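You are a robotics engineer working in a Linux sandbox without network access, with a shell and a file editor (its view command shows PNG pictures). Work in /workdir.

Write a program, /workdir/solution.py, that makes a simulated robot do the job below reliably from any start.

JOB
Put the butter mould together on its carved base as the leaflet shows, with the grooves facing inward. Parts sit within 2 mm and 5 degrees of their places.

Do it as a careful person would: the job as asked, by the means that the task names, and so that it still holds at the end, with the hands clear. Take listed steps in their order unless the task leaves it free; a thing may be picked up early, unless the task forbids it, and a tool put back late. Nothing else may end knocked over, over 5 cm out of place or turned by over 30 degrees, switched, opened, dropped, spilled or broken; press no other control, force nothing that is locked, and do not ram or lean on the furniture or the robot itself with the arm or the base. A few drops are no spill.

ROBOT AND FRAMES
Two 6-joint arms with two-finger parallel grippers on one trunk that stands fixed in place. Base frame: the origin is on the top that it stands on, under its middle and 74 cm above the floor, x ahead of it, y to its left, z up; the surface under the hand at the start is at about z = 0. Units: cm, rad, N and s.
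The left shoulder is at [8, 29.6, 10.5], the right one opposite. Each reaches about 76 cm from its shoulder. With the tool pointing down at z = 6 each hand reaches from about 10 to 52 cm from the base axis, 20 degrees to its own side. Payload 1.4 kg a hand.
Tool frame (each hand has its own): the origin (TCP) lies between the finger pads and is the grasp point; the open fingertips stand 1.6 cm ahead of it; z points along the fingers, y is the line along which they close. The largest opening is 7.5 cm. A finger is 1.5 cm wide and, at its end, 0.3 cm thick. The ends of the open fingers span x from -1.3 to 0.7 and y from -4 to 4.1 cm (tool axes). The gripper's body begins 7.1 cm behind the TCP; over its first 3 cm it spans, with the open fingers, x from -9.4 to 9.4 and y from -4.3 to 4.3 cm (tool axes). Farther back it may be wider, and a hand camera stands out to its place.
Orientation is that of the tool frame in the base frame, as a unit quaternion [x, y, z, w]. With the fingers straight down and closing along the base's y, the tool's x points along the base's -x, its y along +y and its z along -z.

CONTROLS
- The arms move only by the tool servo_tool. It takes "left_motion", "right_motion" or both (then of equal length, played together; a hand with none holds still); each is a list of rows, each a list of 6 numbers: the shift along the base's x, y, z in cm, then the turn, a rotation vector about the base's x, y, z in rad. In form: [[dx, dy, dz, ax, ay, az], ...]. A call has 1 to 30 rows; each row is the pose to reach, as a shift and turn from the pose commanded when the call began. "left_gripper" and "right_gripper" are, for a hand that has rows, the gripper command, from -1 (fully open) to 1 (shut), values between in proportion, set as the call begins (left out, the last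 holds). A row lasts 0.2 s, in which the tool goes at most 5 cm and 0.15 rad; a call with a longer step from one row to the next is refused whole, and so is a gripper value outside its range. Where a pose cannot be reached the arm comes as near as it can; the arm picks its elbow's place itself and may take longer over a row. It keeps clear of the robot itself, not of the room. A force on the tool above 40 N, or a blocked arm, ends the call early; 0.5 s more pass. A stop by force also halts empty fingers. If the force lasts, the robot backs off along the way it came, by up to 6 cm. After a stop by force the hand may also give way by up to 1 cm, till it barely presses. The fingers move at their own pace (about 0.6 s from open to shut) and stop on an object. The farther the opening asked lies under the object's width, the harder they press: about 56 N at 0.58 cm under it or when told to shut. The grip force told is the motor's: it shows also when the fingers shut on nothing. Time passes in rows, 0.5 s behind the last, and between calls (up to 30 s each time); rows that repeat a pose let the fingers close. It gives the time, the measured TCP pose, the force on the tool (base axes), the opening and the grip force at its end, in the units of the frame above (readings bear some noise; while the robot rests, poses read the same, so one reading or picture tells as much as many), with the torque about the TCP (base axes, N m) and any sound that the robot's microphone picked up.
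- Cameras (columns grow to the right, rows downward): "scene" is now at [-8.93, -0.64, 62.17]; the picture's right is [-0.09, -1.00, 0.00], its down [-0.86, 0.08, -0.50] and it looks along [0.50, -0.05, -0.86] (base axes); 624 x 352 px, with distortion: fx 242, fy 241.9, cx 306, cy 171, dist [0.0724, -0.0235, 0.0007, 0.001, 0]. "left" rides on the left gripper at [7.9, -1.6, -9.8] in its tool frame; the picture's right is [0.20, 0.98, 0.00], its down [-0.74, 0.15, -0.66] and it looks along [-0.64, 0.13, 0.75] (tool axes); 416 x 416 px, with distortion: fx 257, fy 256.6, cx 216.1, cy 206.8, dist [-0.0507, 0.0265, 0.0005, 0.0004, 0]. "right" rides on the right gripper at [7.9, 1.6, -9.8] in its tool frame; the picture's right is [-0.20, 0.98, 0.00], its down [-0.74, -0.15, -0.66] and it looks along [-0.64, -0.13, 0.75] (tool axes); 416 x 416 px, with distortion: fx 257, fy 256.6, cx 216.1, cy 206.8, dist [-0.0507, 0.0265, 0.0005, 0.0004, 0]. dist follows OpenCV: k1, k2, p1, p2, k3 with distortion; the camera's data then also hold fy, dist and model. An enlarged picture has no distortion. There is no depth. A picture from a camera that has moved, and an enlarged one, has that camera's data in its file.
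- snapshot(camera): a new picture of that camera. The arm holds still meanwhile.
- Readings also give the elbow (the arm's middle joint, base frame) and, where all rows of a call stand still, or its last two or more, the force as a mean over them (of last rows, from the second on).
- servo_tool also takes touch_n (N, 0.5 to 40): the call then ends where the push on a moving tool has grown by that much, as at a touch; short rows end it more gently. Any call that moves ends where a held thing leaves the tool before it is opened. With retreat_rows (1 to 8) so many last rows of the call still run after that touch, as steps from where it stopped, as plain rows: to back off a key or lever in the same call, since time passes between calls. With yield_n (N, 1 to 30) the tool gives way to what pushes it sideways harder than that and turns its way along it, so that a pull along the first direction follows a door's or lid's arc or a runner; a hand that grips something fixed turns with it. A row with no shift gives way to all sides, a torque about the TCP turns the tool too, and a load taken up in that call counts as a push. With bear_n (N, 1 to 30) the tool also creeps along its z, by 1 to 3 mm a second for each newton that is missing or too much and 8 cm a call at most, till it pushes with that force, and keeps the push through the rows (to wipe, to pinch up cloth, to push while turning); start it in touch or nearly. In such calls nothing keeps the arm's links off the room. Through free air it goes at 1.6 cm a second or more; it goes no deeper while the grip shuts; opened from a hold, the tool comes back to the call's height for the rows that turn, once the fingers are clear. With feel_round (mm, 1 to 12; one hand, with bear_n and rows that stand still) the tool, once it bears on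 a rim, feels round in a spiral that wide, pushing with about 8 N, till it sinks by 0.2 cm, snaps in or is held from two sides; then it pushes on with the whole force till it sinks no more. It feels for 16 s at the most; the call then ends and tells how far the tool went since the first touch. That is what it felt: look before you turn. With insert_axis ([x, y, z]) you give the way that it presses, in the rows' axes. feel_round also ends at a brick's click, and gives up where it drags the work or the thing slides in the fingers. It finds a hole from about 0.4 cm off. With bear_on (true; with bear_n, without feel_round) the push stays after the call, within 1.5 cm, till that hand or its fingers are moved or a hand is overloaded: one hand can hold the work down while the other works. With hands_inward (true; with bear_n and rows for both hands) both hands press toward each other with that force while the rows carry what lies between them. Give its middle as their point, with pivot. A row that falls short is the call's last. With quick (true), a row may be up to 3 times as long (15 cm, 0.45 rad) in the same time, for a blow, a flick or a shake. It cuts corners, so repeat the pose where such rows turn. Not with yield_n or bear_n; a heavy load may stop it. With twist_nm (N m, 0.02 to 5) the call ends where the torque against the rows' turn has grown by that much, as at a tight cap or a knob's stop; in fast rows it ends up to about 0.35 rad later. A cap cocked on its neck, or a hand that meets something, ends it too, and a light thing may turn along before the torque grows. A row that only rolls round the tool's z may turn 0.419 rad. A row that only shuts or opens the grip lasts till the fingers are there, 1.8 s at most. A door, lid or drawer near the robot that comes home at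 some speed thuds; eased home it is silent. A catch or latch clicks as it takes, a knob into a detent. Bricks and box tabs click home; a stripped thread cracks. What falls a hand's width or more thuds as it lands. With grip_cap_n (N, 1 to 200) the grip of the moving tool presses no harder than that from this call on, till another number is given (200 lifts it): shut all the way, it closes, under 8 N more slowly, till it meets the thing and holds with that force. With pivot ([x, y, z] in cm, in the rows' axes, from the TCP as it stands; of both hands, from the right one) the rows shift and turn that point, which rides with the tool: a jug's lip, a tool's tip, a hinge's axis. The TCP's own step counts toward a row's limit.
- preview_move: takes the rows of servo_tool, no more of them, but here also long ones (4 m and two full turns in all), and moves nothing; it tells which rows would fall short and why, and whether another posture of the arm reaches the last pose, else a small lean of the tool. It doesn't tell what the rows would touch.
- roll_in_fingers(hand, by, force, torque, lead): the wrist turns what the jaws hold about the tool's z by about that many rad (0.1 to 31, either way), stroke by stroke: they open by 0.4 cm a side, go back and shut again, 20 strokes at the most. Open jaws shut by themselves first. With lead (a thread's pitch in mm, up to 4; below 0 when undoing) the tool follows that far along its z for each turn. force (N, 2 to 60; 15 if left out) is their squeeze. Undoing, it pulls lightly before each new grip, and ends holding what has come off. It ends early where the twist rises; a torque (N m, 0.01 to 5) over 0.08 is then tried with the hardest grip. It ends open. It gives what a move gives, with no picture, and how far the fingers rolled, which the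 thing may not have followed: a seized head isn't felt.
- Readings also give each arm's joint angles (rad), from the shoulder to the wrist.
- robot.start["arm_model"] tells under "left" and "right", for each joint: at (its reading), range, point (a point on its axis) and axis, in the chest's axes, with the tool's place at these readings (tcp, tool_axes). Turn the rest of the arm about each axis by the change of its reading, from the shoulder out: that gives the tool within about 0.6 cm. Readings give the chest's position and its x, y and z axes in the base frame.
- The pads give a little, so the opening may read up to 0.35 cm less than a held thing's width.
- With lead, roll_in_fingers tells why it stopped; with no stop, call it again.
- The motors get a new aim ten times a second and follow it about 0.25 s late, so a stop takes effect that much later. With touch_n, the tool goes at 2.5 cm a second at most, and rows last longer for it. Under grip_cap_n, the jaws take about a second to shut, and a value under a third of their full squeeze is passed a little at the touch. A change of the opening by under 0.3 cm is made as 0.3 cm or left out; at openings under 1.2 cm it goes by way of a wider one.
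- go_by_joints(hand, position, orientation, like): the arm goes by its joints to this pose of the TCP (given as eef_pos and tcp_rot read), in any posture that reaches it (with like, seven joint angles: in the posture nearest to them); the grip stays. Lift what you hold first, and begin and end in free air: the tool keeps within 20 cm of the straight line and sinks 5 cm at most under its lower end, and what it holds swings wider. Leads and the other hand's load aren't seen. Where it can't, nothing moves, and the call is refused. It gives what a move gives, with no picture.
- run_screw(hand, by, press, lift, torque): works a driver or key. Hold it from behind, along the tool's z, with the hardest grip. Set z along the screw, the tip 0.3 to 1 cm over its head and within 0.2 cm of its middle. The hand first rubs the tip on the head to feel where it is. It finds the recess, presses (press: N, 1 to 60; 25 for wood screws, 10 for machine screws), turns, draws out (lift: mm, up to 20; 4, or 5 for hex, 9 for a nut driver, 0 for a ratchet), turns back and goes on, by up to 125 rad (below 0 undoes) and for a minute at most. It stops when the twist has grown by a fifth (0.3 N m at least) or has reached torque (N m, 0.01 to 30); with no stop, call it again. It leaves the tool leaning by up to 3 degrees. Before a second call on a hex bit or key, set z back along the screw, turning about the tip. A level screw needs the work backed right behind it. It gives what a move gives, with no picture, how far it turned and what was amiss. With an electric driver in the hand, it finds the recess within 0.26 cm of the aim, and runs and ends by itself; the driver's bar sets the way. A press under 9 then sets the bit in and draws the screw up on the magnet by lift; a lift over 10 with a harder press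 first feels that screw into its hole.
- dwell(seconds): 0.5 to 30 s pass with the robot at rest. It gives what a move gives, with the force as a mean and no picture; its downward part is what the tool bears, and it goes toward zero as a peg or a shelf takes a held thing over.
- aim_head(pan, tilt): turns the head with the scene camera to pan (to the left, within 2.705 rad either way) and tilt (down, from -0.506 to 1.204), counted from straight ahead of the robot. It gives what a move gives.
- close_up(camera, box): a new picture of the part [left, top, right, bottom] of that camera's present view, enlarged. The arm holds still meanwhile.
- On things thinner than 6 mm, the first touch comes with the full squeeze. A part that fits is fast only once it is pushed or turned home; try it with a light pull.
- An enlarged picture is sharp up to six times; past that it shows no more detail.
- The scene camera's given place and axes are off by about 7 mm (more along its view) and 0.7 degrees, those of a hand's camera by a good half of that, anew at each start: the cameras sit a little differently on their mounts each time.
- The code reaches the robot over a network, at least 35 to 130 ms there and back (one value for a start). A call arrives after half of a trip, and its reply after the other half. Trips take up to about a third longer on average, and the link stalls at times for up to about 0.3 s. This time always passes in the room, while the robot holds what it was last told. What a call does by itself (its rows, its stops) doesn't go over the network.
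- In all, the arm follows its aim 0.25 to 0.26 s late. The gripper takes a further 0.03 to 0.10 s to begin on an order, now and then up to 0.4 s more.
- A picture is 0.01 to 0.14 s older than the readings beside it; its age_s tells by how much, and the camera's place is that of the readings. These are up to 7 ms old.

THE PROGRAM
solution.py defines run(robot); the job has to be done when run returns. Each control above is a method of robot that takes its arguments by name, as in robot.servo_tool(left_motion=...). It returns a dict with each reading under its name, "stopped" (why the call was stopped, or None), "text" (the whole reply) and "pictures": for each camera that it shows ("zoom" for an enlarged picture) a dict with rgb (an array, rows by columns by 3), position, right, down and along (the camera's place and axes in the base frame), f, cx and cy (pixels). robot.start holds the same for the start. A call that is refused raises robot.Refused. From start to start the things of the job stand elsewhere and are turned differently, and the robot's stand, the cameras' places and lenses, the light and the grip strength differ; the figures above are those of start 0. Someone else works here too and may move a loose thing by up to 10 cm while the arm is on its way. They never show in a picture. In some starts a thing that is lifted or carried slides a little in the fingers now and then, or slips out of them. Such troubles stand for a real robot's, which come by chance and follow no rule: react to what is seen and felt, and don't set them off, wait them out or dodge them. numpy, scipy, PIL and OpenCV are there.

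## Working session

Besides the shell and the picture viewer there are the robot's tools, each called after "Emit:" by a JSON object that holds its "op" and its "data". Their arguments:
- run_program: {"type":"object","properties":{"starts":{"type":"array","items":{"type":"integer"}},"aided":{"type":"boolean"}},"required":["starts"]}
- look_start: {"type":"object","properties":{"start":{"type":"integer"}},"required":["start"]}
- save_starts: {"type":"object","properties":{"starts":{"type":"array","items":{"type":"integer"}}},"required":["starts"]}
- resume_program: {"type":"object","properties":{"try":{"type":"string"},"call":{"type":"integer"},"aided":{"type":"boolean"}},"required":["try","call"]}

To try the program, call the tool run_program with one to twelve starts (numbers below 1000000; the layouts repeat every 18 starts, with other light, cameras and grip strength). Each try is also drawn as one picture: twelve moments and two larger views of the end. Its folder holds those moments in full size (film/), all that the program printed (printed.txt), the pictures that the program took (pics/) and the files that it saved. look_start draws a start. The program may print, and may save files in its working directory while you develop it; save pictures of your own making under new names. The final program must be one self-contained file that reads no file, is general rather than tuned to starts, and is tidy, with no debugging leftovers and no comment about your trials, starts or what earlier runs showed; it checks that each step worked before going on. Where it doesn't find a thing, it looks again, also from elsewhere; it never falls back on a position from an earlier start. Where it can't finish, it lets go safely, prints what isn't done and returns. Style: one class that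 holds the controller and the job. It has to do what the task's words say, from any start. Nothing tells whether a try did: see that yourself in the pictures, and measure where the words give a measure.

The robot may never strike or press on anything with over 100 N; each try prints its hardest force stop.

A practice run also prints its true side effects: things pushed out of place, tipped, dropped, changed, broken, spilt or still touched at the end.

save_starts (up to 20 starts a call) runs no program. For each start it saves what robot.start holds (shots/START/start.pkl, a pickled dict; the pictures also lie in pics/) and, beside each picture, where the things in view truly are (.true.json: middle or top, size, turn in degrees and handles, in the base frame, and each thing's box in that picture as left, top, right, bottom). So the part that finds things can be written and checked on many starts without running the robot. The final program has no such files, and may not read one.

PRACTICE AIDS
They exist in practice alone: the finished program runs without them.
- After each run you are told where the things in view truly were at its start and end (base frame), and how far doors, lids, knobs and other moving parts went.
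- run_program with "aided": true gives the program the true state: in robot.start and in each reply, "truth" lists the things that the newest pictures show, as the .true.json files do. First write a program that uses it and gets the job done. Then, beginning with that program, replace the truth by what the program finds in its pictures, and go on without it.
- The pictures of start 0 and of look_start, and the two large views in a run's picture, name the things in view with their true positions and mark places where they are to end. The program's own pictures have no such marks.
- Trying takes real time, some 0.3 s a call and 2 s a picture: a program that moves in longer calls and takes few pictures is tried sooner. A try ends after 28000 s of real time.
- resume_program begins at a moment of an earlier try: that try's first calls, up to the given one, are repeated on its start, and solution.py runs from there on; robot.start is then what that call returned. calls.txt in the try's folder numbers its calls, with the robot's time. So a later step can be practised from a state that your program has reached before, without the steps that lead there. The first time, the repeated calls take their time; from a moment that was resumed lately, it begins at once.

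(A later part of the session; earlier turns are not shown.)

```bash
cd /workdir && sed -n 1400,1800p solution.py
```

```text
        Grips like those that have led to trouble cost more.
        """
        grips = GRIPS[part.kind]
        ways = Record(grips=grips, costs=np.full(len(grips.costs), np.inf), tools=grips.tools.copy(),
                      openings=grips.widths.copy())
        others = [other for other in self.parts if other is not part] + self.room + self.fixtures()
        for twist in TWISTS:
            frames = np.array([swing(place, Z * twist * DEG) for place in carry(part.pose, grips.pads)]) @ part.pose
            tools = frames @ grips.tools
            openings = np.minimum(opening_for(grips.widths) + abs(twist) / 12, FULL_OPENING)
            costs = self.access(arm, tools, openings, 2.0, None if twist else part, margin) + grips.costs
            if twist:
                free = (grips.widths < 2) & (clearance(frames, balls(part.shape, 0), others) > 0.5)
                off_centre = np.linalg.norm(grips.pads[:, :2], axis=1)
                costs += np.where(free, 3 + abs(twist) / 15 + (1 + off_centre) * (twist / 45) ** 2, np.inf)
            for failed in self.failed_grips:
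                steps = np.abs((tools - failed.tool) @ pose(PAD))[:, :3]
                same_way = (failed.arm is arm) & (steps[..., :3].max((1, 2)) < 0.3)
                costs += (steps[..., 3].max(1) < 1.5) * (2 + 2 * same_way)
            better = costs < ways.costs
            ways.costs[better], ways.tools[better] = costs[better], tools[better]
            ways.openings[better] = openings[better]
        return ways

    def seat_costs(self, arm, part, seats, grips, margin):
        """The cost of setting the part into each of the seats with each of the grips."""
        slant = 1 + grips.tools[:, 2, 2]
        over_side = (part.kind == "tie") & (np.abs(grips.tools[:, 1, 3]) > 2.2)
        own = 8 * slant + 100 * np.maximum(slant - 0.22, 0) + 2 * grips.costs
        own[(slant >= 0.55) | over_side] = np.inf
        stations = [lifted(self.base().pose @ seat, 0.1) @ grips.tools for seat in seats]
        return np.array([own + self.access(arm, tools, grips.widths + 0.6, DEPTHS[part.kind] + 0.5, part, margin)
                         for tools in stations])

    def resting_places(self, part):
        """Poses on bare table, where the part can be put down to be taken in another way."""
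        cells = np.argwhere(cv2.erode(self.bare, disc(norm(part.shape.bounds[1, :2]) + 1)))[:, ::-1]
        places = cell_place(self.chance.permutation(cells))
        reach = np.min([np.linalg.norm(places - arm.root[:2, 3], axis=1) for arm in self.arms], 0)
        rests = [np.eye(3)]
        if part.rest[2, 2] < 0.9:
            rests += [part.rest[:3, :3], turn(TIPPED[part.kind]), turn(-TIPPED[part.kind])]
        frames = np.array([on_table(part.kind, turn(Z * self.chance.uniform(0, 7)) @ rests[k % len(rests)], place)
                           for k, place in enumerate(places[(reach > 16) & (reach < 55) & (places[:, 0] > 8)][:600])])
        frames = frames.reshape(-1, 4, 4)
        others = self.room + self.fixtures() + [other for other in self.parts if other is not part]
        return frames[clearance(frames, balls(part.shape, 0), others) > 4]

    def rest_costs(self, arm, places, grips, margin):
        """The cost of each grip at each resting place, with only the table in the way.

        Places cost more if they are crowded, close to the robot's body or near the rim of the known table.
        """
        costs = np.full((len(places), len(grips.tools)), np.inf)
        stances = np.unique(places[:, 2].round(2), axis=0, return_inverse=True)[1].ravel()
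        for stance in set(stances):
            rows = np.flatnonzero(stances == stance)
            free = np.flatnonzero(clearance(places[rows[0]] @ grips.tools, hand_balls(4), [], 0) > 0.02)
            tools = places[rows, None] @ grips.tools[free]
            costs[np.ix_(rows, free)] = self.effort(arm, [tools, lifted(tools, 4)], margin) + grips.costs[free]
        apart = np.min([np.linalg.norm(places[:, :2, 3] - part.pose[:2, 3], axis=1) for part in self.parts], 0)
        crowding = np.interp(apart, (8, 20, 60), (1.2, 0, 0.6)) + np.interp(places[:, 0, 3], (16, 24), (2, 0))
        crowding += np.interp(np.linalg.norm(places[:, :2, 3] - arm.root[:2, 3], axis=1), (17, 25), (3, 0))
        columns, rows = ((places[:, :2, 3] - MAP_CORNER) / CELL).astype(int).T
        return costs + (crowding + np.interp(self.inland[rows, columns], (10, 22), (3, 0)))[:, None]

    def onward_costs(self, part, seats, places):
        """For each resting place, the cost of bringing the part on to a seat, by way of more such places if need be."""
        grips = GRIPS[part.kind]
        resting = np.hstack([self.rest_costs(arm, places, grips, 0.12) for arm in self.arms])
        holding = np.hstack([self.seat_costs(arm, part, seats, grips, 0.08).min(0) for arm in self.arms])
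        for _ in range(3):
            onward = (resting + holding).min(1)
            holding = np.minimum(holding, (resting + onward[:, None]).min(0, initial=np.inf) + REGRIP)
        return onward

    def plan(self, part, seats, arms, margin, direct=True):
        """The best way to bring the part to one of the seats or, failing that, to a resting place."""
        seats, turned = zip(*[(seat, same) for seat in seats for same in alike(part.kind, seat)])
        choices = []
        for arm in arms:
            if arm.load is part:
                choices.append((arm, Record(grips=present_grip(part), costs=[0], tools=[self.tool(arm)], openings=[0])))
            else:
                choices.append((arm, self.ways_to_take(arm, part, margin)))

        def best(arm, ways, costs, goals, labels):
            row, grip = np.unravel_index((costs + ways.costs).argmin(), costs.shape)
            return Record(cost=costs[row, grip] + ways.costs[grip], arm=arm, tool=ways.tools[grip], row=row,
                          opening=ways.openings[grip], grip=ways.grips.tools[grip], width=ways.grips.widths[grip],
                          goal=goals[row], seat=labels[row])

        options = [best(arm, ways, self.seat_costs(arm, part, turned, ways.grips, margin), turned, seats)
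                   for arm, ways in choices if direct]
        detour = part.kind != "base" and all(option.cost > REGRIP for option in options)
        places = self.resting_places(part) if detour else []
        if len(places):
            onward = self.onward_costs(part, turned, places)[:, None] + REGRIP
            for arm, ways in choices:
                costs = self.rest_costs(arm, places, ways.grips, margin) + onward
                for _ in range(30):
                    option = best(arm, ways, costs, places, [None] * len(places))
                    tools, openings = (option.goal @ option.grip)[None], np.array([option.width + 1])
                    if self.access(arm, tools, openings, 4, part, margin)[0] < np.inf:
                        options.append(option)
                        break
                    costs[option.row] = np.inf
        return min(options, key=lambda option: option.cost, default=Record(cost=np.inf))

    def awkwardness(self, frame):
        """What the hardest seat costs, by reach alone, if the base stands in this pose."""
        arm, worst = min(self.arms, key=lambda arm: norm(arm.home[:3, 3] - frame[:3, 3])), 0
        for kind, seat in [(kind, seat) for kind in SEATS for seat in SEATS[kind]]:
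            grips = GRIPS[kind].tools[(GRIPS[kind].tools[:, 2, 2] < -0.7) & (GRIPS[kind].costs < 0.9)]
            tools = np.array([frame @ same @ grips for same in alike(kind, seat)])
            costs = self.effort(arm, [tools, backed_off(tools, HOVER), lifted(tools, DEPTHS[kind] + 1)], 0.1)
            worst = max(worst, (costs + 8 * (1 + grips[:, 2, 2])).min())
        return min(worst, 20)

    def handier_place(self):
        """Where a seat is awkward to reach: a better pose for the empty base, close to where it first stood."""
        base = self.base()
        now = self.awkwardness(base.pose)
        if now < 2.5 or any(part.on_base or part.in_hand is not None for part in self.parts):
            return None
        others = self.room + self.fixtures() + [part for part in self.parts if part is not base]
        options = [(now - 1, None)]
        for shift, way, yaw in itertools.product((2, 3.6), np.arange(12) * 30 * DEG, np.arange(-20, 21, 10) * DEG):
            place = nudge(self.first_place, np.r_[turn(Z * way) @ X * shift, Z * yaw])
            path = np.array([blend(base.pose, place, share) for share in (0.25, 0.5, 0.75, 1)])
            free = clearance(path, balls(base.shape, 0), others)
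            if free.min() > 1:
                options.append((self.awkwardness(place) + 0.05 * shift + 0.5 * abs(yaw) + 0.2 * (5 - free[-1]), place))
        return min(options, key=lambda option: option[0])[1]

    # ------------------------------------------------------------ the hand cameras

    def come_to_rest(self, arm):
        """A stretched arm sways for some seconds after a move."""
        for _ in range(8 if self.angles(arm)[2] < STRETCHED else 0):
            before = self.read_pose(arm.name)
            self.readings = self.robot.dwell(seconds=0.8)
            if norm(gap(self.read_pose(arm.name), before)) < 0.03:
                break

    def hand_view(self, arm):
        self.come_to_rest(arm)
        picture = self.robot.snapshot(camera=arm.name)["pictures"][arm.name]
        if arm.mount_fit < 0.7 and arm.load is None:
            self.calibrate(arm, picture)
        arm.tint = table_tint(picture["rgb"], arm.tint)
        hand = Record(pose=self.tool(arm))
        fingers = Record(pose=hand.pose, shape=hand_shape(self.width(arm)))
        return veil(make_view(picture, hand, arm.mount, arm.tint), [fingers], only=True)

    def scene_close(self, things):
        points = np.concatenate([carry(thing.pose, corners(thing.shape.bounds + [-Z, 3 * Z])) for thing in things])
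        spots = project(self.head.wide, points)[0]
        return self.zoom(self.zoom_box(np.r_[spots.min(0), spots.max(0)], 5))

    def sensitivity(self, arm):
        """How the tool moves with the arm's root and with each joint's bias."""
        frames = self.frames(arm)
        place = frames[6, :3, 3]
        joints = [np.r_[np.cross(frame[:3, axis], place - frame[:3, 3]), frame[:3, axis]]
                  for frame, axis in zip(frames, AXES)]
        return np.c_[lever(place - arm.root[:3, 3]), np.transpose(joints)]

    def correct(self, arm, tool, covariance):
        """Shares the gap between the arm's model and the tool as seen among the root and the joints."""
        slope = self.sensitivity(arm)
        expected = slope @ arm.doubt @ slope.T
        gain = arm.doubt @ slope.T @ np.linalg.inv(expected)
        for _ in range(3):
            step = gain @ gap(tool, self.tool(arm))
            arm.root, arm.bias = nudge(arm.root, step[:6]), arm.bias + step[6:]
        arm.doubt = arm.doubt - gain @ (expected - covariance) @ gain.T

    def part_link(self, part, hand=None):
        if part.in_hand is not None:
            spin = 0.05 if part.kind == "plunger" else 0.008
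            pads = carry(inverse(part.in_hand), PAD)
            return link(part, hand, part.in_hand, (0.25, 0.05, 0.25, 0.008, 0.04, spin), pads)
        if part.on_base:
            return link(part, self.base(), part.rest, (0.08, 0.08, 0.05, 0.015, 0.015, 0.015))
        return table_link(part, 0.15 if part.kind == "base" else 0.3, 0.01 if part.kind == "base" else 0.03)

    def accept(self, hand=None):
        """Takes the fitted poses as what is expected from now on."""
        for part in self.parts:
            if part.in_hand is not None:
                part.in_hand = part.in_hand if hand is None else inverse(hand.pose) @ part.pose
            elif part.on_base:
                part.rest = inverse(self.base().pose) @ part.pose
            else:
                part.rest = on_table(part.kind, levelled(part.pose, part.rest), middle_of(part))

    def fit_hand(self, views, bond, reaches):
        links = [bond] + [self.part_link(part, bond.child) for part in self.parts]
        return fit(views, self.parts, links + [self.head_link()] * (len(views) - 1), reaches)

    def lock_on(self, arm, views, subject):
        """Fits the hand to the parts that stand in its view; first from where it should be, then from farther off.

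        A side's long edges fit anywhere along it, so a loose one is also tried farther on and farther back.
        """
        hand, slope = views[0].carrier, self.sensitivity(arm)
        spread = slope @ arm.doubt @ slope.T
        blur = np.sqrt(np.trace(spread[:3, :3]) / 15 ** 2 + np.trace(spread[3:, 3:]))
        bodies, held = self.parts + [hand, self.head], [arm.load] * (arm.load is not None)
        sides = [subject] * (subject.kind == "side" and not subject.on_base and not held)
        bond = link(hand, None, hand.pose, spread)
        outcomes = [Record(merit=-np.inf, result=None, poses=[body.pose for body in bodies])]

        def restore(outcome):
            for body, frame in zip(bodies, outcome.poses):
                body.pose = frame
            return outcome.result

        def attempt(reaches):
            result = self.fit_hand(views, bond, reaches)
            seen, share = support(result, self.standing(), views[:1])
            if bond.strain >= 5 or share <= 0.5 and seen >= 30:
                return False
            merit = seen * (share - 0.4) + sum(10 * groove_shades(views[0], side, self.parts).max() for side in sides)
            outcomes.append(Record(merit=merit, result=result, poses=[body.pose for body in bodies]))
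            return share > 0.72 or seen < 15

        for sweep in (0, 2 * blur + 0.05, 2 * blur + 0.15)[int(blur > 0.035):]:
            restore(outcomes[0])
            if sweep:
                turn_to_match(views[0], self.standing(), held, sweep)
                for part in held:
                    part.pose = hand.pose @ part.in_hand
            if attempt((14, 9, 5, 3, 2) if sweep else (7, 4, 2.5, 2)):
                break
        best = max(outcomes, key=lambda outcome: outcome.merit)
        for side, slide in itertools.product(sides, (1.3, -1.3)):
            restore(best)
            hand.pose = pose(side.pose[:3, 0] * slide) @ hand.pose
            attempt((9, 5, 3, 2))
        return restore(max(outcomes, key=lambda outcome: outcome.merit))

    def refind_load(self, arm, views, result):
        """Seeks a load that may have slid or swung in the fingers. The fit stays unless another is clearly better."""
        part, hand, fitted = arm.load, views[0].carrier, arm.load.pose
        shifts, angles = ((0, 0), (0, 0.8), (0.8, 0.3), (-0.8, 0.3)), (0, 0.12, -0.12, 0.28, -0.28, 0.5, -0.5)
        trials = [hand.pose @ pose((x, 0, z)) @ swing(PAD, Y * angle) @ part.in_hand
                  for x, z in shifts for angle in angles]
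        share = refind(views, self.parts, part, trials, np.repeat([0.4, 0.1], 3), carry(inverse(part.in_hand), PAD))[1]
        if share < support(result, [part])[1] + 0.07:
            part.pose = fitted
            return result
        part.in_hand = inverse(hand.pose) @ part.pose
        return self.fit_hand(views, result.links[0], (4, 2.5, 2))

    def check_roll(self, tie, view):
        """A tie's bar looks alike from all sides. Its legs, seen along the bar, tell whether it has rolled over."""
        fitted, errors = tie.pose, []
        rolls = [swing(TIE_BAR, Y * angle * DEG) for angle in (0, 90, 180, 270)]
        for roll in rolls:
            refind([view], self.parts, tie, [fitted @ roll], np.repeat([0.4, 0.03], 3), TIE_BAR)
            errors.append(mismatch(view, tie, self.parts))
        tie.pose = fitted
        if min(errors) < min(errors[0] - 0.7, 3):
            rolled = on_table("tie", (tie.rest @ rolls[np.argmin(errors)])[:3, :3], (0, 0))
            bar, pixel = carry(rolled, TIE_BAR), project(self.head.wide, carry(tie.rest, TIE_BAR))[0]
            tie.pose = tie.rest = pose(ground_point(self.head.wide, pixel, bar[2]) - bar) @ rolled
            raise RuntimeError("a tie has rolled over")

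    def check_grooves(self, views):
        """While the grooves are empty: corrects the sides that show them on the other face, and gives those sides."""
        empty = not any(board.on_base for board in self.named("board"))
        wrong = [side for side in self.named("side")
                 if empty and sum(groove_shades(view, side, self.parts) @ (1, -1) for view in views) < -1.5]
        for side in wrong:
            side.pose, side.rest, side.seat = side.pose @ HALF_TURN, side.rest @ HALF_TURN, None
            side.in_hand = None if side.in_hand is None else side.in_hand @ HALF_TURN
        return wrong

    def look(self, arm, subject, least_share=0.45):
        """Measures the hand and its load against the parts. The subject must be seen where it is expected."""
        moved = min(norm(self.angles(arm) - arm.looked_from), 1.0)
        arm.doubt = arm.doubt + np.diag(np.repeat([0.03 + 0.1 * moved, 0.0005, 0.002 + 0.005 * moved], [3, 3, 6]) ** 2)
        arm.looked_from = self.angles(arm)
        views = [self.hand_view(arm)]
        if subject.on_base or arm.load and subject is self.base():
            views.append(self.scene_close([self.base(), arm.load or subject]))
        result = self.lock_on(arm, views, subject)
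        if subject.kind == "tie" and not subject.on_base and arm.load is None:
            self.check_roll(subject, views[0])
        if result and arm.load and (doubted(result, arm.load, 0.7) or doubted(result, arm.load, 0.6, views[1:])):
            result = self.refind_load(arm, views, result)
        if result is None or doubted(result, subject, least_share):
            arm.lost = True
            raise RuntimeError(f"the {arm.name} hand does not see the parts where they were")
        self.correct(arm, views[0].carrier.pose, result.covariance[:6, :6])
        self.accept(views[0].carrier)
        if self.check_grooves(views):
            raise RuntimeError("a side has its grooves on the other face")
        if arm.load is not None and doubted(result, arm.load, 0.4):
            raise RuntimeError(f"cannot tell how the {arm.load.kind} sits in the fingers")
        return views

    def measure_seat(self, part, views):
        """Fits a part that stands on the base, beginning at its seat. Gives its support."""
        middle = part.shape.bounds.mean(0)
        place = self.base().pose @ nearest(part.kind, part.seat, part.rest)
        axis = X if part.kind == "side" else Y
        trials = [lifted(place @ swing(middle, axis * angle), rise) for rise in (0, 0.4) for angle in (0, 0.35, -0.35)]
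        spread = (0.2, 0.2, 0.2, 0.025, 0.025, 0.08)
        for tried in (trials[:1], trials):
            seen, share = refind(views, self.parts, part, tried, spread, middle, (5, 3, 2, 2))
            part.rest = inverse(self.base().pose) @ part.pose
            if share > CLEAN_FIT[part.kind] and misfit(part.kind, part.rest, part.seat) < 1:
                break
        return seen, share

    def check_seat(self, part, views):
        """A part keeps its seat only if the pictures show it there. Tells whether they show that clearly."""
        seen, share = self.measure_seat(part, views)
        if seen > 15 and share < 0.55:
            self.forget(part)
            raise RuntimeError(f"the {part.kind} is not in its place")
        if seen > 15 and misfit(part.kind, part.rest, part.seat) > 1:
            part.seat = None
        return part.seat is not None and share > CLEAN_FIT[part.kind]

    # ------------------------------------------------------------ handling

    def aims(self, arm, tools):
        """The joint angles to command for the tool poses, with the arm's sag made up for."""
        angles = self.angles_for(arm, tools) + arm.sag
        if leeway(angles).min() < -0.05:
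            raise RuntimeError(f"out of the {arm.name} arm's reach")
        return angles

    def play(self, arm, angles):
        """Plays small steps of the joints, after a move to the first posture if that is farther off."""
        angles, sag = np.clip(angles, LOW, HIGH), arm.sag
        if norm((angles[0] - posture(arm.home, arm.aim)) * np.maximum(SWEEP, 30)) > 2.5:
            self.drive(arm, angles[0], 1.0)
        arm.sag = sag
        self.command(arm, chain(arm.home, angles)[:, 6])

    def glide(self, arm, goal, pace=1.0):
        """Moves the tool to the goal in a straight line."""
        start = self.tool(arm)
        step = gap(goal, start)
        count = min(int(max(norm(step[:3]), norm(step[3:]) * 20) / pace) + 2, 30)
        self.play(arm, self.aims(arm, np.array([blend(start, goal, (k + 1) / count) for k in range(count)])))

    def settle(self, arm, goal, size=1.0, free=False):
        """Works the joints to and fro round the goal, less and less, so that their friction lets them come to it."""
        angles = self.aims(arm, goal)
        self.play(arm, [angles + size * SHAKE * (1 - k / 8) * (-1) ** k for k in range(8) for _ in range(2)] + [angles])
        if free:
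            arm.sag = 0.35 * arm.sag + 0.65 * np.clip(angles - self.angles(arm), -0.02, 0.02)

    def above(self, arm, tool):
        return self.tool(arm)[2, 3] - tool[2, 3]

    def lift(self, arm, height):
        """Raises the hand straight up, as far as the arm allows."""
        tools = np.array([lifted(self.tool(arm), h) for h in np.linspace(0, height, 8)])
        within = np.cumprod(leeway(self.angles_for(arm, tools) + arm.sag) > 0.005).sum()
        if within > 1:
            self.glide(arm, tools[within - 1])

    def take(self, part, seats):
        choice = self.plan(part, seats, self.arms, 0.07)
        if choice.cost == np.inf:
            raise RuntimeError(f"no way to take the {part.kind}")
        arm, self.last_grip = choice.arm, choice
        for other in self.arms:
            if other is not arm:
                self.park(other)
        self.rise(arm)
        self.set_opening(arm, max(choice.opening, 5))
        self.travel(arm, self.raised(arm, choice.tool, part))
        self.watch()
        self.look(arm, part)
        choice = self.plan(part, seats, [arm], 0.04)
        if choice.cost == np.inf:
            raise RuntimeError(f"no way to take the {part.kind}")
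        self.last_grip, in_part = choice, inverse(part.pose) @ choice.tool
        self.set_opening(arm, choice.opening)
        self.travel(arm, self.angles_for(arm, backed_off(choice.tool, HOVER)), 1.0, 0.0, 2.0)
        self.look(arm, part)
        self.glide(arm, backed_off(part.pose @ in_part, HOVER - 1))
        self.glide(arm, part.pose @ in_part)
        self.settle(arm, part.pose @ in_part)
        self.set_opening(arm, 0)
        if abs(self.width(arm) - choice.width + 0.1) > 0.35:
            self.set_opening(arm, choice.opening)
            raise RuntimeError(f"the fingers missed the {part.kind}")
        height = DEPTHS[part.kind] + 1 if part.on_base else 2
        arm.load, part.width, part.in_hand = part, choice.width, inverse(choice.grip)
        part.on_base, part.seat, part.tries = False, None, 0
        self.lift(arm, height)
```

```bash
cd /workdir && sed -n 1800,2014p solution.py
```

```text
        self.lift(arm, height)
        return arm

    def release(self, arm, spare):
        part, arm.load = arm.load, None
        part.in_hand = None
        self.set_opening(arm, min(part.width + spare, opening_for(part.width)))
        self.glide(arm, backed_off(self.tool(arm), HOVER))

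    def put_down(self, arm, place):
        part = arm.load
        self.travel(arm, self.raised(arm, place @ inverse(part.in_hand)))
        self.watch()
        self.look(arm, part)
        self.travel(arm, self.angles_for(arm, lifted(place, 2.5) @ inverse(part.in_hand)), 1.0, 0.0, 2.0)
        self.look(arm, part)
        self.lower(arm, place)
        self.look(arm, part)

    def let_go(self, arm):
        """Sets the load down on free table, by the arm's readings alone."""
        part, places = arm.load, self.resting_places(arm.load)
        place = places[self.rest_costs(arm, places, present_grip(part), 0.02).argmin()]
        self.rise(arm)
        self.travel(arm, self.raised(arm, place @ inverse(part.in_hand)))
        self.lower(arm, place)

    def lower(self, arm, place):
        """Sets the load on the table from close by."""
        part = arm.load
        self.glide(arm, lifted(place, 2) @ inverse(part.in_hand))
        for depth in (0.3, 0.8, 1.3):
            goal = lifted(place, -depth) @ inverse(part.in_hand)
            self.glide(arm, goal, 0.5)
            if self.above(arm, goal) > 0.4:
                break
        part.pose = part.rest = on_table(part.kind, place[:3, :3], middle_of(part))
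        self.release(arm, SPARE)

    def rim_offset(self, goal):
        """Once both sides stand: how far their upper rim is seen off its true place, beside the goal."""
        sides = [side for side in self.named("side") if side.seat is not None]
        spots = [np.array([goal[0, 3], side.seat[1, 3], RIM]) for side in sides]
        offsets = [carry(side.rest @ inverse(side.seat), spot) - spot for side, spot in zip(sides, spots)]
        return np.mean(offsets, 0) * (1, 1, 0) if len(sides) == 2 else 0 * Z

    def insert(self, arm, seat, goal):
        """Sets the load into the seat, unless it proves to be held badly for that.

        A tie comes down a little outside its seat and slides in against the sides' steps.
        """
        part, base, depth = arm.load, self.base(), DEPTHS[arm.load.kind]
        outward = X * np.sign(goal[0, 3]) * 0.4 * (part.kind == "tie")

        def tool_at(height, shift=outward):
            return base.pose @ pose(shift + Z * height) @ goal @ inverse(part.in_hand)

        self.travel(arm, self.raised(arm, tool_at(depth + 1.2), base))
        self.watch()
        self.look(arm, base)
        self.travel(arm, self.angles_for(arm, tool_at(depth + 1.2)), 0.8, 0.0, 2.0)
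        self.settle(arm, tool_at(depth + 1.2), free=True)
        self.look(arm, base)
        if self.seat_costs(arm, part, [goal], present_grip(part), 0.02).min() == np.inf:
            return
        for attempt in range(5):
            shift = outward + self.chance.normal(0, 0.03 * attempt, 3) * (1, 1, 0)
            self.settle(arm, tool_at(depth + 0.45, shift + self.rim_offset(goal)), free=True)
            self.look(arm, base)
            mouth = tool_at(depth, shift + self.rim_offset(goal))
            if self.enter(arm, mouth) and self.push_home(arm, seat, tool_at, outward):
                break
            self.lift(arm, -self.above(arm, tool_at(depth + 0.8)))
        else:
            raise RuntimeError(f"the {part.kind} does not go in")
        part.on_base, part.seat, part.rest, part.pose = True, seat, goal, base.pose @ goal
        self.release(arm, 0.75)
        part.proofs += self.check_seat(part, self.look(arm, part, 0))

    def enter(self, arm, mouth):
        """Works the load down past the tool pose in which it meets the seat's mouth. Tells whether it went in."""
        angles = self.aims(arm, np.array([lifted(mouth, height) for height in np.linspace(0.4, -0.7, 20)]))
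        self.play(arm, np.r_[angles + SHAKE * 0.8 * (-1) ** (np.arange(20)[:, None] // 2), angles[-1:]])
        if self.above(arm, mouth) > -0.3:
            self.settle(arm, lifted(mouth, -0.7), 1.5)
        return self.above(arm, mouth) < -0.3

    def push_home(self, arm, seat, tool_at, outward):
        """Lowers a load that has entered its seat, as long as it follows. Tells whether the pictures show it there."""
        depth = DEPTHS[arm.load.kind]
        for height in np.linspace(depth - 0.7, -0.1, int(depth / 1.5) + 2)[1:]:
            self.glide(arm, tool_at(height), 0.4)
            if self.above(arm, tool_at(height)) > 1.2:
                return False
        for push in (0.4, 0.8):
            if outward.any() or push > 0.4:
                self.settle(arm, tool_at(-0.4 * push, -push * outward), 0.8)
            self.look(arm, self.base())
            seen = inverse(self.base().pose) @ arm.load.pose
            error = misfit(arm.load.kind, seen, seat)
            if error < 2.5 if depth > 2 else error < 0.5 + push and seen[2, 3] - seat[2, 3] < 0.4:
                return True
        return False

    # ------------------------------------------------------------ the job

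    def free_seats(self, kind):
        return [seat for seat in SEATS[kind] if not any(part.seat is seat for part in self.parts)]

    def next_kind(self):
        return next((kind for kind in SEATS if self.free_seats(kind)), None)

    def choose(self, kind):
        """The next part to take, and the seats that it may go to. Parts of later steps come off the base first."""
        for later in itertools.takewhile(lambda other: other != kind, reversed(SEATS)):
            for part in self.named(later):
                if part.on_base:
                    return part, SEATS[later]
        loose, seats = [part for part in self.named(kind) if part.seat is None], self.free_seats(kind)
        if len(loose) == 1 or any(part.on_base for part in loose):
            return max(loose, key=lambda part: part.on_base), seats
        costs = np.minimum([[self.plan(part, [seat], self.arms, 0.07).cost for seat in seats] for part in loose], 100)
        index, seat = np.unravel_index((costs + 0.9 * costs[::-1, ::-1]).argmin(), (2, 2))
        return loose[index], [seats[seat]]

    def advance(self, kind):
        """Brings one part to its seat, or to a place on the table where it can be taken better."""
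        arm = next((arm for arm in self.arms if arm.load is not None), None)
        if arm is None:
            part, seats = self.choose(kind)
            arm = self.take(part, seats)
        else:
            part, seats = arm.load, self.free_seats(arm.load.kind)
            part.tries += 1
        choice = self.plan(part, seats, [arm], 0.02, part.kind == kind and part.tries < 2)
        if choice.cost == np.inf:
            raise RuntimeError(f"no way to bring the {part.kind} to its place")
        self.rise(arm)
        if choice.seat is None:
            self.put_down(arm, choice.goal)
        else:
            self.insert(arm, choice.seat, choice.goal)

    def move_base(self):
        place = self.handier_place() if self.base_moves < 3 else None
        if place is not None:
            self.base_moves += 1
            arm = self.take(self.base(), [inverse(self.base().pose) @ place])
            self.lower(arm, place)
            self.look(arm, self.base())

    def withdraw(self):
        """Draws both hands up out of the work."""
        for arm in self.arms:
            if arm.load is not None and arm.load.kind == "base":
                self.lower(arm, arm.load.rest)
            elif self.room_now(arm, self.angles(arm)[None])[0] < 1:
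                self.lift(arm, 3 if arm.load is None else DEPTHS[arm.load.kind] + 1)
            if arm.stopped:
                self.edge_away(arm)

    def clear_away(self, arm):
        if arm.load is not None:
            self.let_go(arm)
        self.park(arm)

    def start_afresh(self):
        """Empties the hands, and forgets the loose parts and the arms' corrections."""
        for arm in self.arms:
            self.clear_away(arm)
            arm.lost = True
        self.parts = [part for part in self.parts if part.kind == "base" or part.on_base]

    def note_setback(self, trouble):
        """Tells whether the same trouble keeps coming back at the same step of the job."""
        print(trouble)
        self.failed_grips += [self.last_grip] if self.last_grip else []
        self.last_grip = None
        self.setbacks.append((str(trouble), sum(part.seat is not None for part in self.parts)))
        return self.setbacks.count(self.setbacks[-1]) % 3 == 0

    def give_up(self):
        """Sets down what the hands hold, draws them back and tells what is left to do."""
        for arm in self.arms * 3:
            try:
                self.withdraw()
                self.clear_away(arm)
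            except self.troubles as trouble:
                print(trouble)
        left = [f"{len(self.free_seats(kind))} x {kind}" for kind in SEATS if self.free_seats(kind)]
        print("Not done: " + (", ".join(left) or "the last check"))

    def build(self):
        stuck = False
        for _ in range(ROUNDS):
            try:
                self.withdraw()
                if stuck:
                    self.start_afresh()
                stuck = False
                self.survey()
                if self.next_kind() is None:
                    print("The butter mould is put together.")
                    return
                self.move_base()
                for _ in range(20):
                    if self.next_kind() is not None:
                        self.advance(self.next_kind())
            except self.troubles as trouble:
                stuck = self.note_setback(trouble)
        self.give_up()


def run(robot):
    MouldBuilder(robot).build()
```

Emit:
{"op": "run_program", "data": {"starts": [400,401,402,403,404,405,406,407,408,409,410,411]}}

```text
start 400: the program ran to its end; ended at 446 s after 285 calls; force stops 0; side effects: none; picture: runs/038_start400/film.png
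truly, at the start (base frame, cm): carved mould base middle [30.3, -27.0, 1.1], turned 49.0 degrees; grooved mould side middle [15.1, -4.8, 3.1], turned -61.0 degrees; mould end board middle [43.8, -31.7, 2.7], turned -50.0 degrees; brass tie middle [40.7, -13.2, 1.3], turned 177.0 degrees; grooved mould side middle [20.9, 2.8, 3.1], turned -31.0 degrees; mould end board middle [50.1, -40.1, 2.7], turned -37.0 degrees; brass tie middle [65.6, -28.2, 1.3], turned -84.0 degrees; butter plunger middle [42.3, -0.3, 4.2], turned 149.0 degrees; coarse salt crock middle [21.2, 45.3, 6.0], turned -30.0 degrees; butter mould leaflet middle [53.7, 13.2, 13.3], turned -45.0 degrees
truly, at the end (base frame, cm): carved mould base middle [30.3, -27.0, 1.1], turned 49.0 degrees; grooved mould side middle [27.5, -24.5, 4.5], turned -131.0 degrees; mould end board middle [26.5, -31.4, 4.9], turned -131.0 degrees; brass tie middle [35.2, -21.4, 7.1], turned 49.0 degrees; grooved mould side middle [33.1, -29.4, 4.5], turned 49.0 degrees; mould end board middle [34.1, -22.6, 4.9], turned -131.0 degrees; brass tie middle [25.5, -32.6, 7.1], turned -131.0 degrees; butter plunger middle [30.3, -27.0, 6.4], turned 49.0 degrees; coarse salt crock middle [21.2, 45.3, 6.0], turned -30.0 degrees
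The butter mould is put together.

start 401: the program ran to its end; ended at 619 s after 393 calls; force stops 0; side effects: none; picture: runs/038_start401/film.png
truly, at the start (base frame, cm): carved mould base middle [42.4, -12.8, 1.1], turned -20.0 degrees; grooved mould side middle [13.2, -16.9, 3.1], turned -70.0 degrees; mould end board middle [51.2, -31.3, 2.7], turned -72.0 degrees; brass tie middle [68.9, -29.4, 1.3], turned 23.0 degrees; grooved mould side middle [25.7, 7.0, 3.1], turned -38.0 degrees; mould end board middle [57.8, -36.3, 2.7], turned -56.0 degrees; brass tie middle [28.8, -21.5, 1.3], turned 35.0 degrees; butter plunger middle [38.9, 21.7, 4.2], turned 83.0 degrees; coarse salt crock middle [21.2, 45.3, 6.0], turned -30.0 degrees; butter mould leaflet middle [62.0, 3.6, 13.3], turned -45.0 degrees
truly, at the end (base frame, cm): carved mould base middle [42.4, -12.8, 1.1], turned -20.0 degrees; grooved mould side middle [43.6, -9.4, 4.5], turned 160.0 degrees; mould end board middle [37.0, -10.9, 4.9], turned -20.0 degrees; brass tie middle [49.4, -15.4, 7.1], turned 161.0 degrees; grooved mould side middle [41.2, -16.3, 4.5], turned -20.0 degrees; mould end board middle [47.9, -14.8, 4.9], turned -20.0 degrees; brass tie middle [35.4, -10.4, 7.1], turned -19.0 degrees; butter plunger middle [42.4, -12.9, 6.4], turned -19.0 degrees; coarse salt crock middle [21.2, 45.3, 6.0], turned -30.0 degrees
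the tie slipped out of the fingers
out of the left arm's reach
The butter mould is put together.

start 402: the program ran to its end; ended at 658 s after 415 calls; force stops 0; side effects: none; picture: runs/038_start402/film.png
truly, at the start (base frame, cm): carved mould base middle [25.4, -9.6, 1.1], turned -140.0 degrees; grooved mould side middle [3.7, -14.1, 3.1], turned -36.0 degrees; mould end board middle [35.4, -31.5, 2.7], turned -53.0 degrees; brass tie middle [46.8, -22.2, 1.3], turned 16.0 degrees; grooved mould side middle [10.7, 4.5, 3.1], turned -73.0 degrees; mould end board middle [35.3, -38.9, 2.7], turned -22.0 degrees; brass tie middle [16.2, -24.6, 1.3], turned 110.0 degrees; butter plunger middle [21.6, 23.5, 4.2], turned -43.0 degrees; coarse salt crock middle [10.6, 48.8, 6.0], turned -30.0 degrees; butter mould leaflet middle [51.6, 8.1, 13.3], turned -44.0 degrees
truly, at the end (base frame, cm): carved mould base middle [25.4, -9.6, 1.1], turned -140.0 degrees; grooved mould side middle [27.7, -12.4, 4.5], turned 40.0 degrees; mould end board middle [20.9, -13.3, 4.9], turned 40.0 degrees; brass tie middle [19.6, -14.4, 7.1], turned -140.0 degrees; grooved mould side middle [23.0, -6.8, 4.5], turned -140.0 degrees; mould end board middle [29.8, -5.9, 4.9], turned -140.0 degrees; brass tie middle [31.0, -4.9, 7.1], turned -140.0 degrees; butter plunger middle [25.4, -9.7, 6.4], turned -140.0 degrees; coarse salt crock middle [10.6, 48.8, 6.0], turned -30.0 degrees
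the right hand does not see the parts where they were
a tie has rolled over
the right hand does not see the parts where they were
the fingers missed the tie
The butter mould is put together.

start 403: the program ran to its end; ended at 509 s after 315 calls; force stops 0; side effects: none; picture: runs/038_start403/film.png
truly, at the start (base frame, cm): carved mould base middle [44.6, 20.7, 1.1], turned -28.0 degrees; grooved mould side middle [51.3, 50.1, 3.1], turned -113.0 degrees; mould end board middle [18.7, 23.8, 2.7], turned -144.0 degrees; brass tie middle [37.3, 3.5, 1.3], turned -164.0 degrees; grooved mould side middle [63.1, 32.1, 3.1], turned -161.0 degrees; mould end board middle [25.8, 2.9, 2.7], turned -113.0 degrees; brass tie middle [31.2, 10.2, 1.3], turned -33.0 degrees; butter plunger middle [30.3, 37.6, 4.2], turned 122.0 degrees; glazed butter bowl middle [23.5, -36.3, 3.6], turned 135.0 degrees; butter mould leaflet middle [60.0, 0.9, 13.3], turned -137.0 degrees
truly, at the end (base frame, cm): carved mould base middle [44.3, 22.7, 1.1], turned -38.0 degrees; grooved mould side middle [42.0, 19.9, 4.5], turned -38.0 degrees; mould end board middle [48.9, 19.2, 4.9], turned 142.0 degrees; brass tie middle [38.5, 27.4, 7.1], turned -38.0 degrees; grooved mould side middle [46.6, 25.7, 4.5], turned 142.0 degrees; mould end board middle [39.8, 26.4, 4.9], turned -38.0 degrees; brass tie middle [50.1, 18.2, 7.1], turned -38.0 degrees; butter plunger middle [44.2, 22.8, 6.4], turned 141.0 degrees; glazed butter bowl middle [23.5, -36.3, 3.6], turned 135.0 degrees
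The butter mould is put together.

start 404: the program ran to its end; ended at 479 s after 303 calls; force stops 0; side effects: none; picture: runs/038_start404/film.png
truly, at the start (base frame, cm): carved mould base middle [46.7, -16.8, 1.1], turned 33.0 degrees; grooved mould side middle [18.5, -17.1, 3.1], turned -35.0 degrees; mould end board middle [30.4, -31.6, 2.7], turned -69.0 degrees; brass tie middle [27.8, -15.8, 1.3], turned 9.0 degrees; grooved mould side middle [19.3, -4.8, 3.1], turned -82.0 degrees; mould end board middle [47.8, -40.2, 2.7], turned -41.0 degrees; brass tie middle [54.7, -47.1, 1.3], turned 84.0 degrees; butter plunger middle [27.3, 12.1, 4.2], turned 89.0 degrees; coarse salt crock middle [21.2, 45.3, 6.0], turned -30.0 degrees; butter mould leaflet middle [61.9, 1.6, 13.3], turned -43.0 degrees
truly, at the end (base frame, cm): carved mould base middle [42.4, -22.3, 1.1], turned 43.0 degrees; grooved mould side middle [44.8, -25.0, 4.5], turned 43.0 degrees; mould end board middle [38.0, -26.2, 4.9], turned -137.0 degrees; brass tie middle [36.8, -27.3, 7.1], turned -138.0 degrees; grooved mould side middle [39.8, -19.6, 4.5], turned -137.0 degrees; mould end board middle [46.6, -18.3, 4.9], turned -137.0 degrees; brass tie middle [47.8, -17.3, 7.1], turned 43.0 degrees; butter plunger middle [42.2, -22.3, 6.4], turned 42.0 degrees; coarse salt crock middle [21.2, 45.3, 6.0], turned -30.0 degrees
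the right hand does not see the parts where they were
The butter mould is put together.

start 405: the program ran to its end; ended at 452 s after 279 calls; force stops 0; side effects: none; picture: runs/038_start405/film.png
truly, at the start (base frame, cm): carved mould base middle [36.8, -3.8, 1.1], turned 146.0 degrees; grooved mould side middle [10.4, 2.0, 3.1], turned -51.0 degrees; mould end board middle [32.3, -30.7, 2.7], turned -30.0 degrees; brass tie middle [56.2, -33.2, 1.3], turned 77.0 degrees; grooved mould side middle [13.3, 5.8, 3.1], turned -45.0 degrees; mould end board middle [40.6, -33.6, 2.7], turned -5.0 degrees; brass tie middle [24.0, -10.2, 1.3], turned -172.0 degrees; butter plunger middle [21.6, 11.3, 4.2], turned -127.0 degrees; butter mould leaflet middle [49.9, 14.5, 13.3], turned -46.0 degrees; coarse salt crock middle [14.1, 52.3, 6.0], turned -30.0 degrees
truly, at the end (base frame, cm): carved mould base middle [36.8, -3.8, 1.1], turned 146.0 degrees; grooved mould side middle [34.7, -6.9, 4.5], turned -34.0 degrees; mould end board middle [41.6, -7.1, 4.9], turned -34.0 degrees; brass tie middle [30.7, 0.4, 7.1], turned 146.0 degrees; grooved mould side middle [38.9, -0.8, 4.5], turned 146.0 degrees; mould end board middle [32.0, -0.6, 4.9], turned 146.0 degrees; brass tie middle [42.9, -8.0, 7.1], turned 146.0 degrees; butter plunger middle [36.7, -3.8, 6.4], turned 146.0 degrees; coarse salt crock middle [14.1, 52.3, 6.0], turned -30.0 degrees; butter mould leaflet middle [49.9, 14.5, 13.3], turned -46.0 degrees
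The butter mould is put together.

start 406: the program ran to its end; ended at 644 s after 371 calls; force stops 0; side effects: none; picture: runs/038_start406/film.png
truly, at the start (base frame, cm): carved mould base middle [31.8, -18.2, 1.1], turned -116.0 degrees; grooved mould side middle [12.1, -10.0, 3.1], turned -76.0 degrees; mould end board middle [48.6, -21.0, 2.7], turned -77.0 degrees; brass tie middle [45.5, -8.0, 1.3], turned -149.0 degrees; grooved mould side middle [14.6, 2.4, 3.1], turned -29.0 degrees; mould end board middle [41.5, -30.1, 2.7], turned -4.0 degrees; brass tie middle [56.5, -15.4, 1.3], turned 174.0 degrees; butter plunger middle [21.9, 15.8, 4.2], turned 86.0 degrees; butter mould leaflet middle [53.2, 11.2, 13.3], turned -46.0 degrees; coarse salt crock middle [14.1, 52.3, 6.0], turned -30.0 degrees
truly, at the end (base frame, cm): carved mould base middle [31.8, -18.2, 1.1], turned -116.0 degrees; grooved mould side middle [28.5, -16.6, 4.5], turned -116.0 degrees; mould end board middle [34.4, -13.0, 4.9], turned -116.0 degrees; brass tie middle [28.6, -24.8, 7.1], turned 64.0 degrees; grooved mould side middle [35.1, -19.8, 4.5], turned 64.0 degrees; mould end board middle [29.2, -23.4, 4.9], turned -116.0 degrees; brass tie middle [35.2, -11.6, 7.1], turned -116.0 degrees; butter plunger middle [31.9, -18.1, 6.4], turned 64.0 degrees; coarse salt crock middle [14.1, 52.3, 6.0], turned -30.0 degrees
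The butter mould is put together.

start 407: the program ran to its end; ended at 440 s after 277 calls; force stops 0; side effects: none; picture: runs/038_start407/film.png
truly, at the start (base frame, cm): carved mould base middle [39.1, -14.5, 1.1], turned -78.0 degrees; grooved mould side middle [14.1, -4.1, 3.1], turned -37.0 degrees; mould end board middle [44.6, -30.6, 2.7], turned -71.0 degrees; brass tie middle [44.3, -40.3, 1.3], turned -125.0 degrees; grooved mould side middle [20.3, -2.5, 3.1], turned -50.0 degrees; mould end board middle [56.0, -30.3, 2.7], turned -7.0 degrees; brass tie middle [65.7, -36.7, 1.3], turned -114.0 degrees; butter plunger middle [29.5, 3.7, 4.2], turned 135.0 degrees; coarse salt crock middle [21.2, 45.3, 6.0], turned -30.0 degrees; butter mould leaflet middle [62.6, -1.8, 13.3], turned -51.0 degrees
truly, at the end (base frame, cm): carved mould base middle [39.1, -14.5, 1.1], turned -78.0 degrees; grooved mould side middle [35.5, -15.2, 4.5], turned -78.0 degrees; mould end board middle [40.3, -20.2, 4.9], turned -78.0 degrees; brass tie middle [37.6, -7.2, 7.1], turned -78.0 degrees; grooved mould side middle [42.7, -13.7, 4.5], turned 102.0 degrees; mould end board middle [38.0, -8.8, 4.9], turned -78.0 degrees; brass tie middle [40.6, -21.8, 7.1], turned -78.0 degrees; butter plunger middle [39.1, -14.4, 6.4], turned 102.0 degrees; coarse salt crock middle [21.2, 45.3, 6.0], turned -30.0 degrees
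The butter mould is put together.

start 408: the program ran to its end; ended at 445 s after 272 calls; force stops 0; side effects: none; picture: runs/038_start408/film.png
truly, at the start (base frame, cm): carved mould base middle [43.6, 18.6, 1.1], turned 121.0 degrees; grooved mould side middle [43.6, 40.6, 3.1], turned -118.0 degrees; mould end board middle [35.3, 6.5, 2.7], turned -172.0 degrees; brass tie middle [34.8, -4.4, 1.3], turned 69.0 degrees; grooved mould side middle [59.8, 33.7, 3.1], turned -136.0 degrees; mould end board middle [28.7, 11.5, 2.7], turned -132.0 degrees; brass tie middle [19.4, 14.9, 1.3], turned -33.0 degrees; butter plunger middle [64.1, 24.8, 4.2], turned -177.0 degrees; glazed butter bowl middle [23.5, -43.3, 3.6], turned 135.0 degrees; butter mould leaflet middle [61.5, -3.4, 13.3], turned -136.0 degrees
truly, at the end (base frame, cm): carved mould base middle [43.6, 18.5, 1.1], turned 121.0 degrees; grooved mould side middle [40.4, 16.7, 4.5], turned -59.0 degrees; mould end board middle [46.6, 13.6, 4.9], turned -59.0 degrees; brass tie middle [47.4, 12.2, 7.1], turned 121.0 degrees; grooved mould side middle [46.8, 20.5, 4.5], turned 121.0 degrees; mould end board middle [40.6, 23.6, 4.9], turned -59.0 degrees; brass tie middle [39.8, 24.9, 7.1], turned 121.0 degrees; butter plunger middle [43.6, 18.6, 6.4], turned 121.0 degrees; glazed butter bowl middle [23.5, -43.3, 3.6], turned 135.0 degrees
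The butter mould is put together.

start 409: the program ran to its end; ended at 460 s after 279 calls; force stops 0; side effects: none; picture: runs/038_start409/film.png
truly, at the start (base frame, cm): carved mould base middle [36.3, -24.2, 1.1], turned -176.0 degrees; grooved mould side middle [12.3, -15.1, 3.1], turned -43.0 degrees; mould end board middle [49.2, -33.6, 2.7], turned -33.0 degrees; brass tie middle [57.1, -19.1, 1.3], turned -22.0 degrees; grooved mould side middle [21.9, 1.0, 3.1], turned -38.0 degrees; mould end board middle [58.6, -35.2, 2.7], turned -30.0 degrees; brass tie middle [37.6, -2.7, 1.3], turned 46.0 degrees; butter plunger middle [25.6, 10.7, 4.2], turned -34.0 degrees; coarse salt crock middle [21.2, 45.3, 6.0], turned -30.0 degrees; butter mould leaflet middle [59.5, 6.0, 13.3], turned -46.0 degrees
truly, at the end (base frame, cm): carved mould base middle [36.4, -24.2, 1.1], turned -176.0 degrees; grooved mould side middle [36.1, -20.5, 4.5], turned -176.0 degrees; mould end board middle [42.2, -23.8, 4.9], turned 4.0 degrees; brass tie middle [28.9, -24.7, 7.1], turned 3.0 degrees; grooved mould side middle [36.6, -27.9, 4.5], turned 4.0 degrees; mould end board middle [30.6, -24.5, 4.9], turned 3.0 degrees; brass tie middle [43.7, -23.7, 7.1], turned -176.0 degrees; butter plunger middle [36.4, -24.1, 6.4], turned 3.0 degrees; coarse salt crock middle [21.2, 45.3, 6.0], turned -30.0 degrees
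The butter mould is put together.

start 410: the program ran to its end; ended at 1248 s after 680 calls; force stops 0; side effects: none; picture: runs/038_start410/film.png
truly, at the start (base frame, cm): carved mould base middle [41.4, -13.8, 1.1], turned -150.0 degrees; grooved mould side middle [16.5, -9.5, 3.1], turned -34.0 degrees; mould end board middle [37.1, -34.8, 2.7], turned -65.0 degrees; brass tie middle [56.2, -21.5, 1.3], turned -38.0 degrees; grooved mould side middle [20.4, -1.4, 3.1], turned -45.0 degrees; mould end board middle [54.9, -36.6, 2.7], turned -69.0 degrees; brass tie middle [67.2, -28.6, 1.3], turned 66.0 degrees; butter plunger middle [31.2, 3.4, 4.2], turned -108.0 degrees; coarse salt crock middle [21.2, 45.3, 6.0], turned -30.0 degrees; butter mould leaflet middle [60.7, 4.7, 13.3], turned -46.0 degrees
truly, at the end (base frame, cm): carved mould base middle [39.2, -16.9, 1.1], turned -130.0 degrees; grooved mould side middle [36.4, -14.5, 4.5], turned -130.0 degrees; mould end board middle [35.4, -21.3, 4.9], turned -130.0 degrees; brass tie middle [44.1, -11.2, 7.1], turned -131.0 degrees; grooved mould side middle [42.0, -19.3, 4.5], turned 50.0 degrees; mould end board middle [43.0, -12.5, 4.9], turned -130.0 degrees; brass tie middle [34.4, -22.5, 7.1], turned 50.0 degrees; butter plunger middle [39.1, -16.9, 6.4], turned -130.0 degrees; coarse salt crock middle [21.1, 45.3, 6.0], turned -30.0 degrees
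the side slipped out of the fingers
the right arm was stopped: row 1 (row 1: the arm would meet the other arm; short by 1.2 cm and 0.0 rad)
the right arm was stopped: row 11 (row 11: the arm would meet the other arm; short by 1.1 cm and 0.017 rad)
the right arm was stopped: row 12 (row 12: the arm would meet the other arm; short by 0.6 cm and 0.0 rad)
the right arm was stopped: row 11 (row 11: the arm would meet the other arm; short by 1.0 cm and 0.0 rad)
no free way for the left arm
the right arm was stopped: row 7 (row 7: the arm would meet the other arm; short by 0.4 cm and 0.0 rad)
the right arm was stopped: row 6 (row 6: the arm would meet the other arm; short by 1.1 cm and 0.0 rad)
the right arm was stopped: row 12 (row 12: the arm would meet the other arm; short by 1.2 cm and 0.0 rad)
the right arm was stopped: row 9 (row 9: the arm would meet the other arm; short by 1.2 cm and 0.017 rad)
the right arm was stopped: row 10 (row 10: the arm would meet the other arm; short by 0.7 cm and 0.017 rad)
the right arm was stopped: row 12 (row 12: the arm would meet the other arm; short by 1.2 cm and 0.0 rad)
the right arm was stopped: row 10 (row 10: the arm would meet the other arm; short by 0.6 cm and 0.017 rad)
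The butter mould is put together.

start 411: the program ran to its end; ended at 504 s after 308 calls; force stops 0; side effects: none; picture: runs/038_start411/film.png
truly, at the start (base frame, cm): carved mould base middle [37.8, -15.7, 1.1], turned 150.0 degrees; grooved mould side middle [13.4, -7.4, 3.1], turned -35.0 degrees; mould end board middle [50.6, -28.9, 2.7], turned -84.0 degrees; brass tie middle [71.2, -26.7, 1.3], turned 63.0 degrees; grooved mould side middle [19.7, 1.8, 3.1], turned -36.0 degrees; mould end board middle [39.9, -37.6, 2.7], turned -72.0 degrees; brass tie middle [60.6, -34.8, 1.3], turned -139.0 degrees; butter plunger middle [31.9, 5.5, 4.2], turned -25.0 degrees; coarse salt crock middle [21.2, 45.3, 6.0], turned -30.0 degrees; butter mould leaflet middle [56.7, 6.8, 13.3], turned -41.0 degrees
truly, at the end (base frame, cm): carved mould base middle [37.8, -15.7, 1.1], turned 150.0 degrees; grooved mould side middle [35.9, -18.8, 4.5], turned -30.0 degrees; mould end board middle [42.8, -18.6, 4.9], turned -30.0 degrees; brass tie middle [44.1, -19.4, 7.1], turned 150.0 degrees; grooved mould side middle [39.6, -12.5, 4.5], turned 150.0 degrees; mould end board middle [32.8, -12.7, 4.9], turned -30.0 degrees; brass tie middle [31.4, -11.9, 7.1], turned -30.0 degrees; butter plunger middle [37.7, -15.7, 6.4], turned -30.0 degrees; coarse salt crock middle [21.2, 45.3, 6.0], turned -30.0 degrees
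The butter mould is put together.
```

```bash
cd /workdir && cp solution.py tmp/final_v3.py && cat check.py | head -60; python3 check.py 038 2>&1 | tail -30; cat runs/038_start410/printed.txt | head -40
```

```text
"""check.py RUNPREFIX: compact summary of dev logs"""
import sys,glob,re,pickle
for d in sorted(glob.glob(f'/workdir/runs/{sys.argv[1]}_start*'),key=lambda d:int(d.split('start')[1])):
    L=open(d+'/dev.txt').read().splitlines()
    c=lambda p:sum(bool(re.search(p,l)) for l in L)
    F=max(max(abs(float(x)) for x in re.search(r'F \[(.*?)\]',l).group(1).split(',')) for l in L if ' F [' in l)
    print(d.split('start')[1],'takes',c('at grip'),'hovers',c('hover seen'),'wiggles',c('wiggled'),'downs',c('down seen'),'rests',c('put down'),'refind',c('sw=-1'),'Fmax',F,[l.split('TROUBLE')[0].split()[0]+l.split('TROUBLE')[1] for l in L if 'TROUBLE' in l][:4])
Traceback (most recent call last):
  File "/workdir/check.py", line 4, in <module>
    L=open(d+'/dev.txt').read().splitlines()
      ~~~~^^^^^^^^^^^^^^
FileNotFoundError: [Errno 2] No such file or directory: '/workdir/runs/038_start400/dev.txt'
the side slipped out of the fingers
the right arm was stopped: row 1 (row 1: the arm would meet the other arm; short by 1.2 cm and 0.0 rad)
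the right arm was stopped: row 11 (row 11: the arm would meet the other arm; short by 1.1 cm and 0.017 rad)
the right arm was stopped: row 12 (row 12: the arm would meet the other arm; short by 0.6 cm and 0.0 rad)
the right arm was stopped: row 11 (row 11: the arm would meet the other arm; short by 1.0 cm and 0.0 rad)
no free way for the left arm
the right arm was stopped: row 7 (row 7: the arm would meet the other arm; short by 0.4 cm and 0.0 rad)
the right arm was stopped: row 6 (row 6: the arm would meet the other arm; short by 1.1 cm and 0.0 rad)
the right arm was stopped: row 12 (row 12: the arm would meet the other arm; short by 1.2 cm and 0.0 rad)
the right arm was stopped: row 9 (row 9: the arm would meet the other arm; short by 1.2 cm and 0.017 rad)
the right arm was stopped: row 10 (row 10: the arm would meet the other arm; short by 0.7 cm and 0.017 rad)
the right arm was stopped: row 12 (row 12: the arm would meet the other arm; short by 1.2 cm and 0.0 rad)
the right arm was stopped: row 10 (row 10: the arm would meet the other arm; short by 0.6 cm and 0.017 rad)
The butter mould is put together.
```

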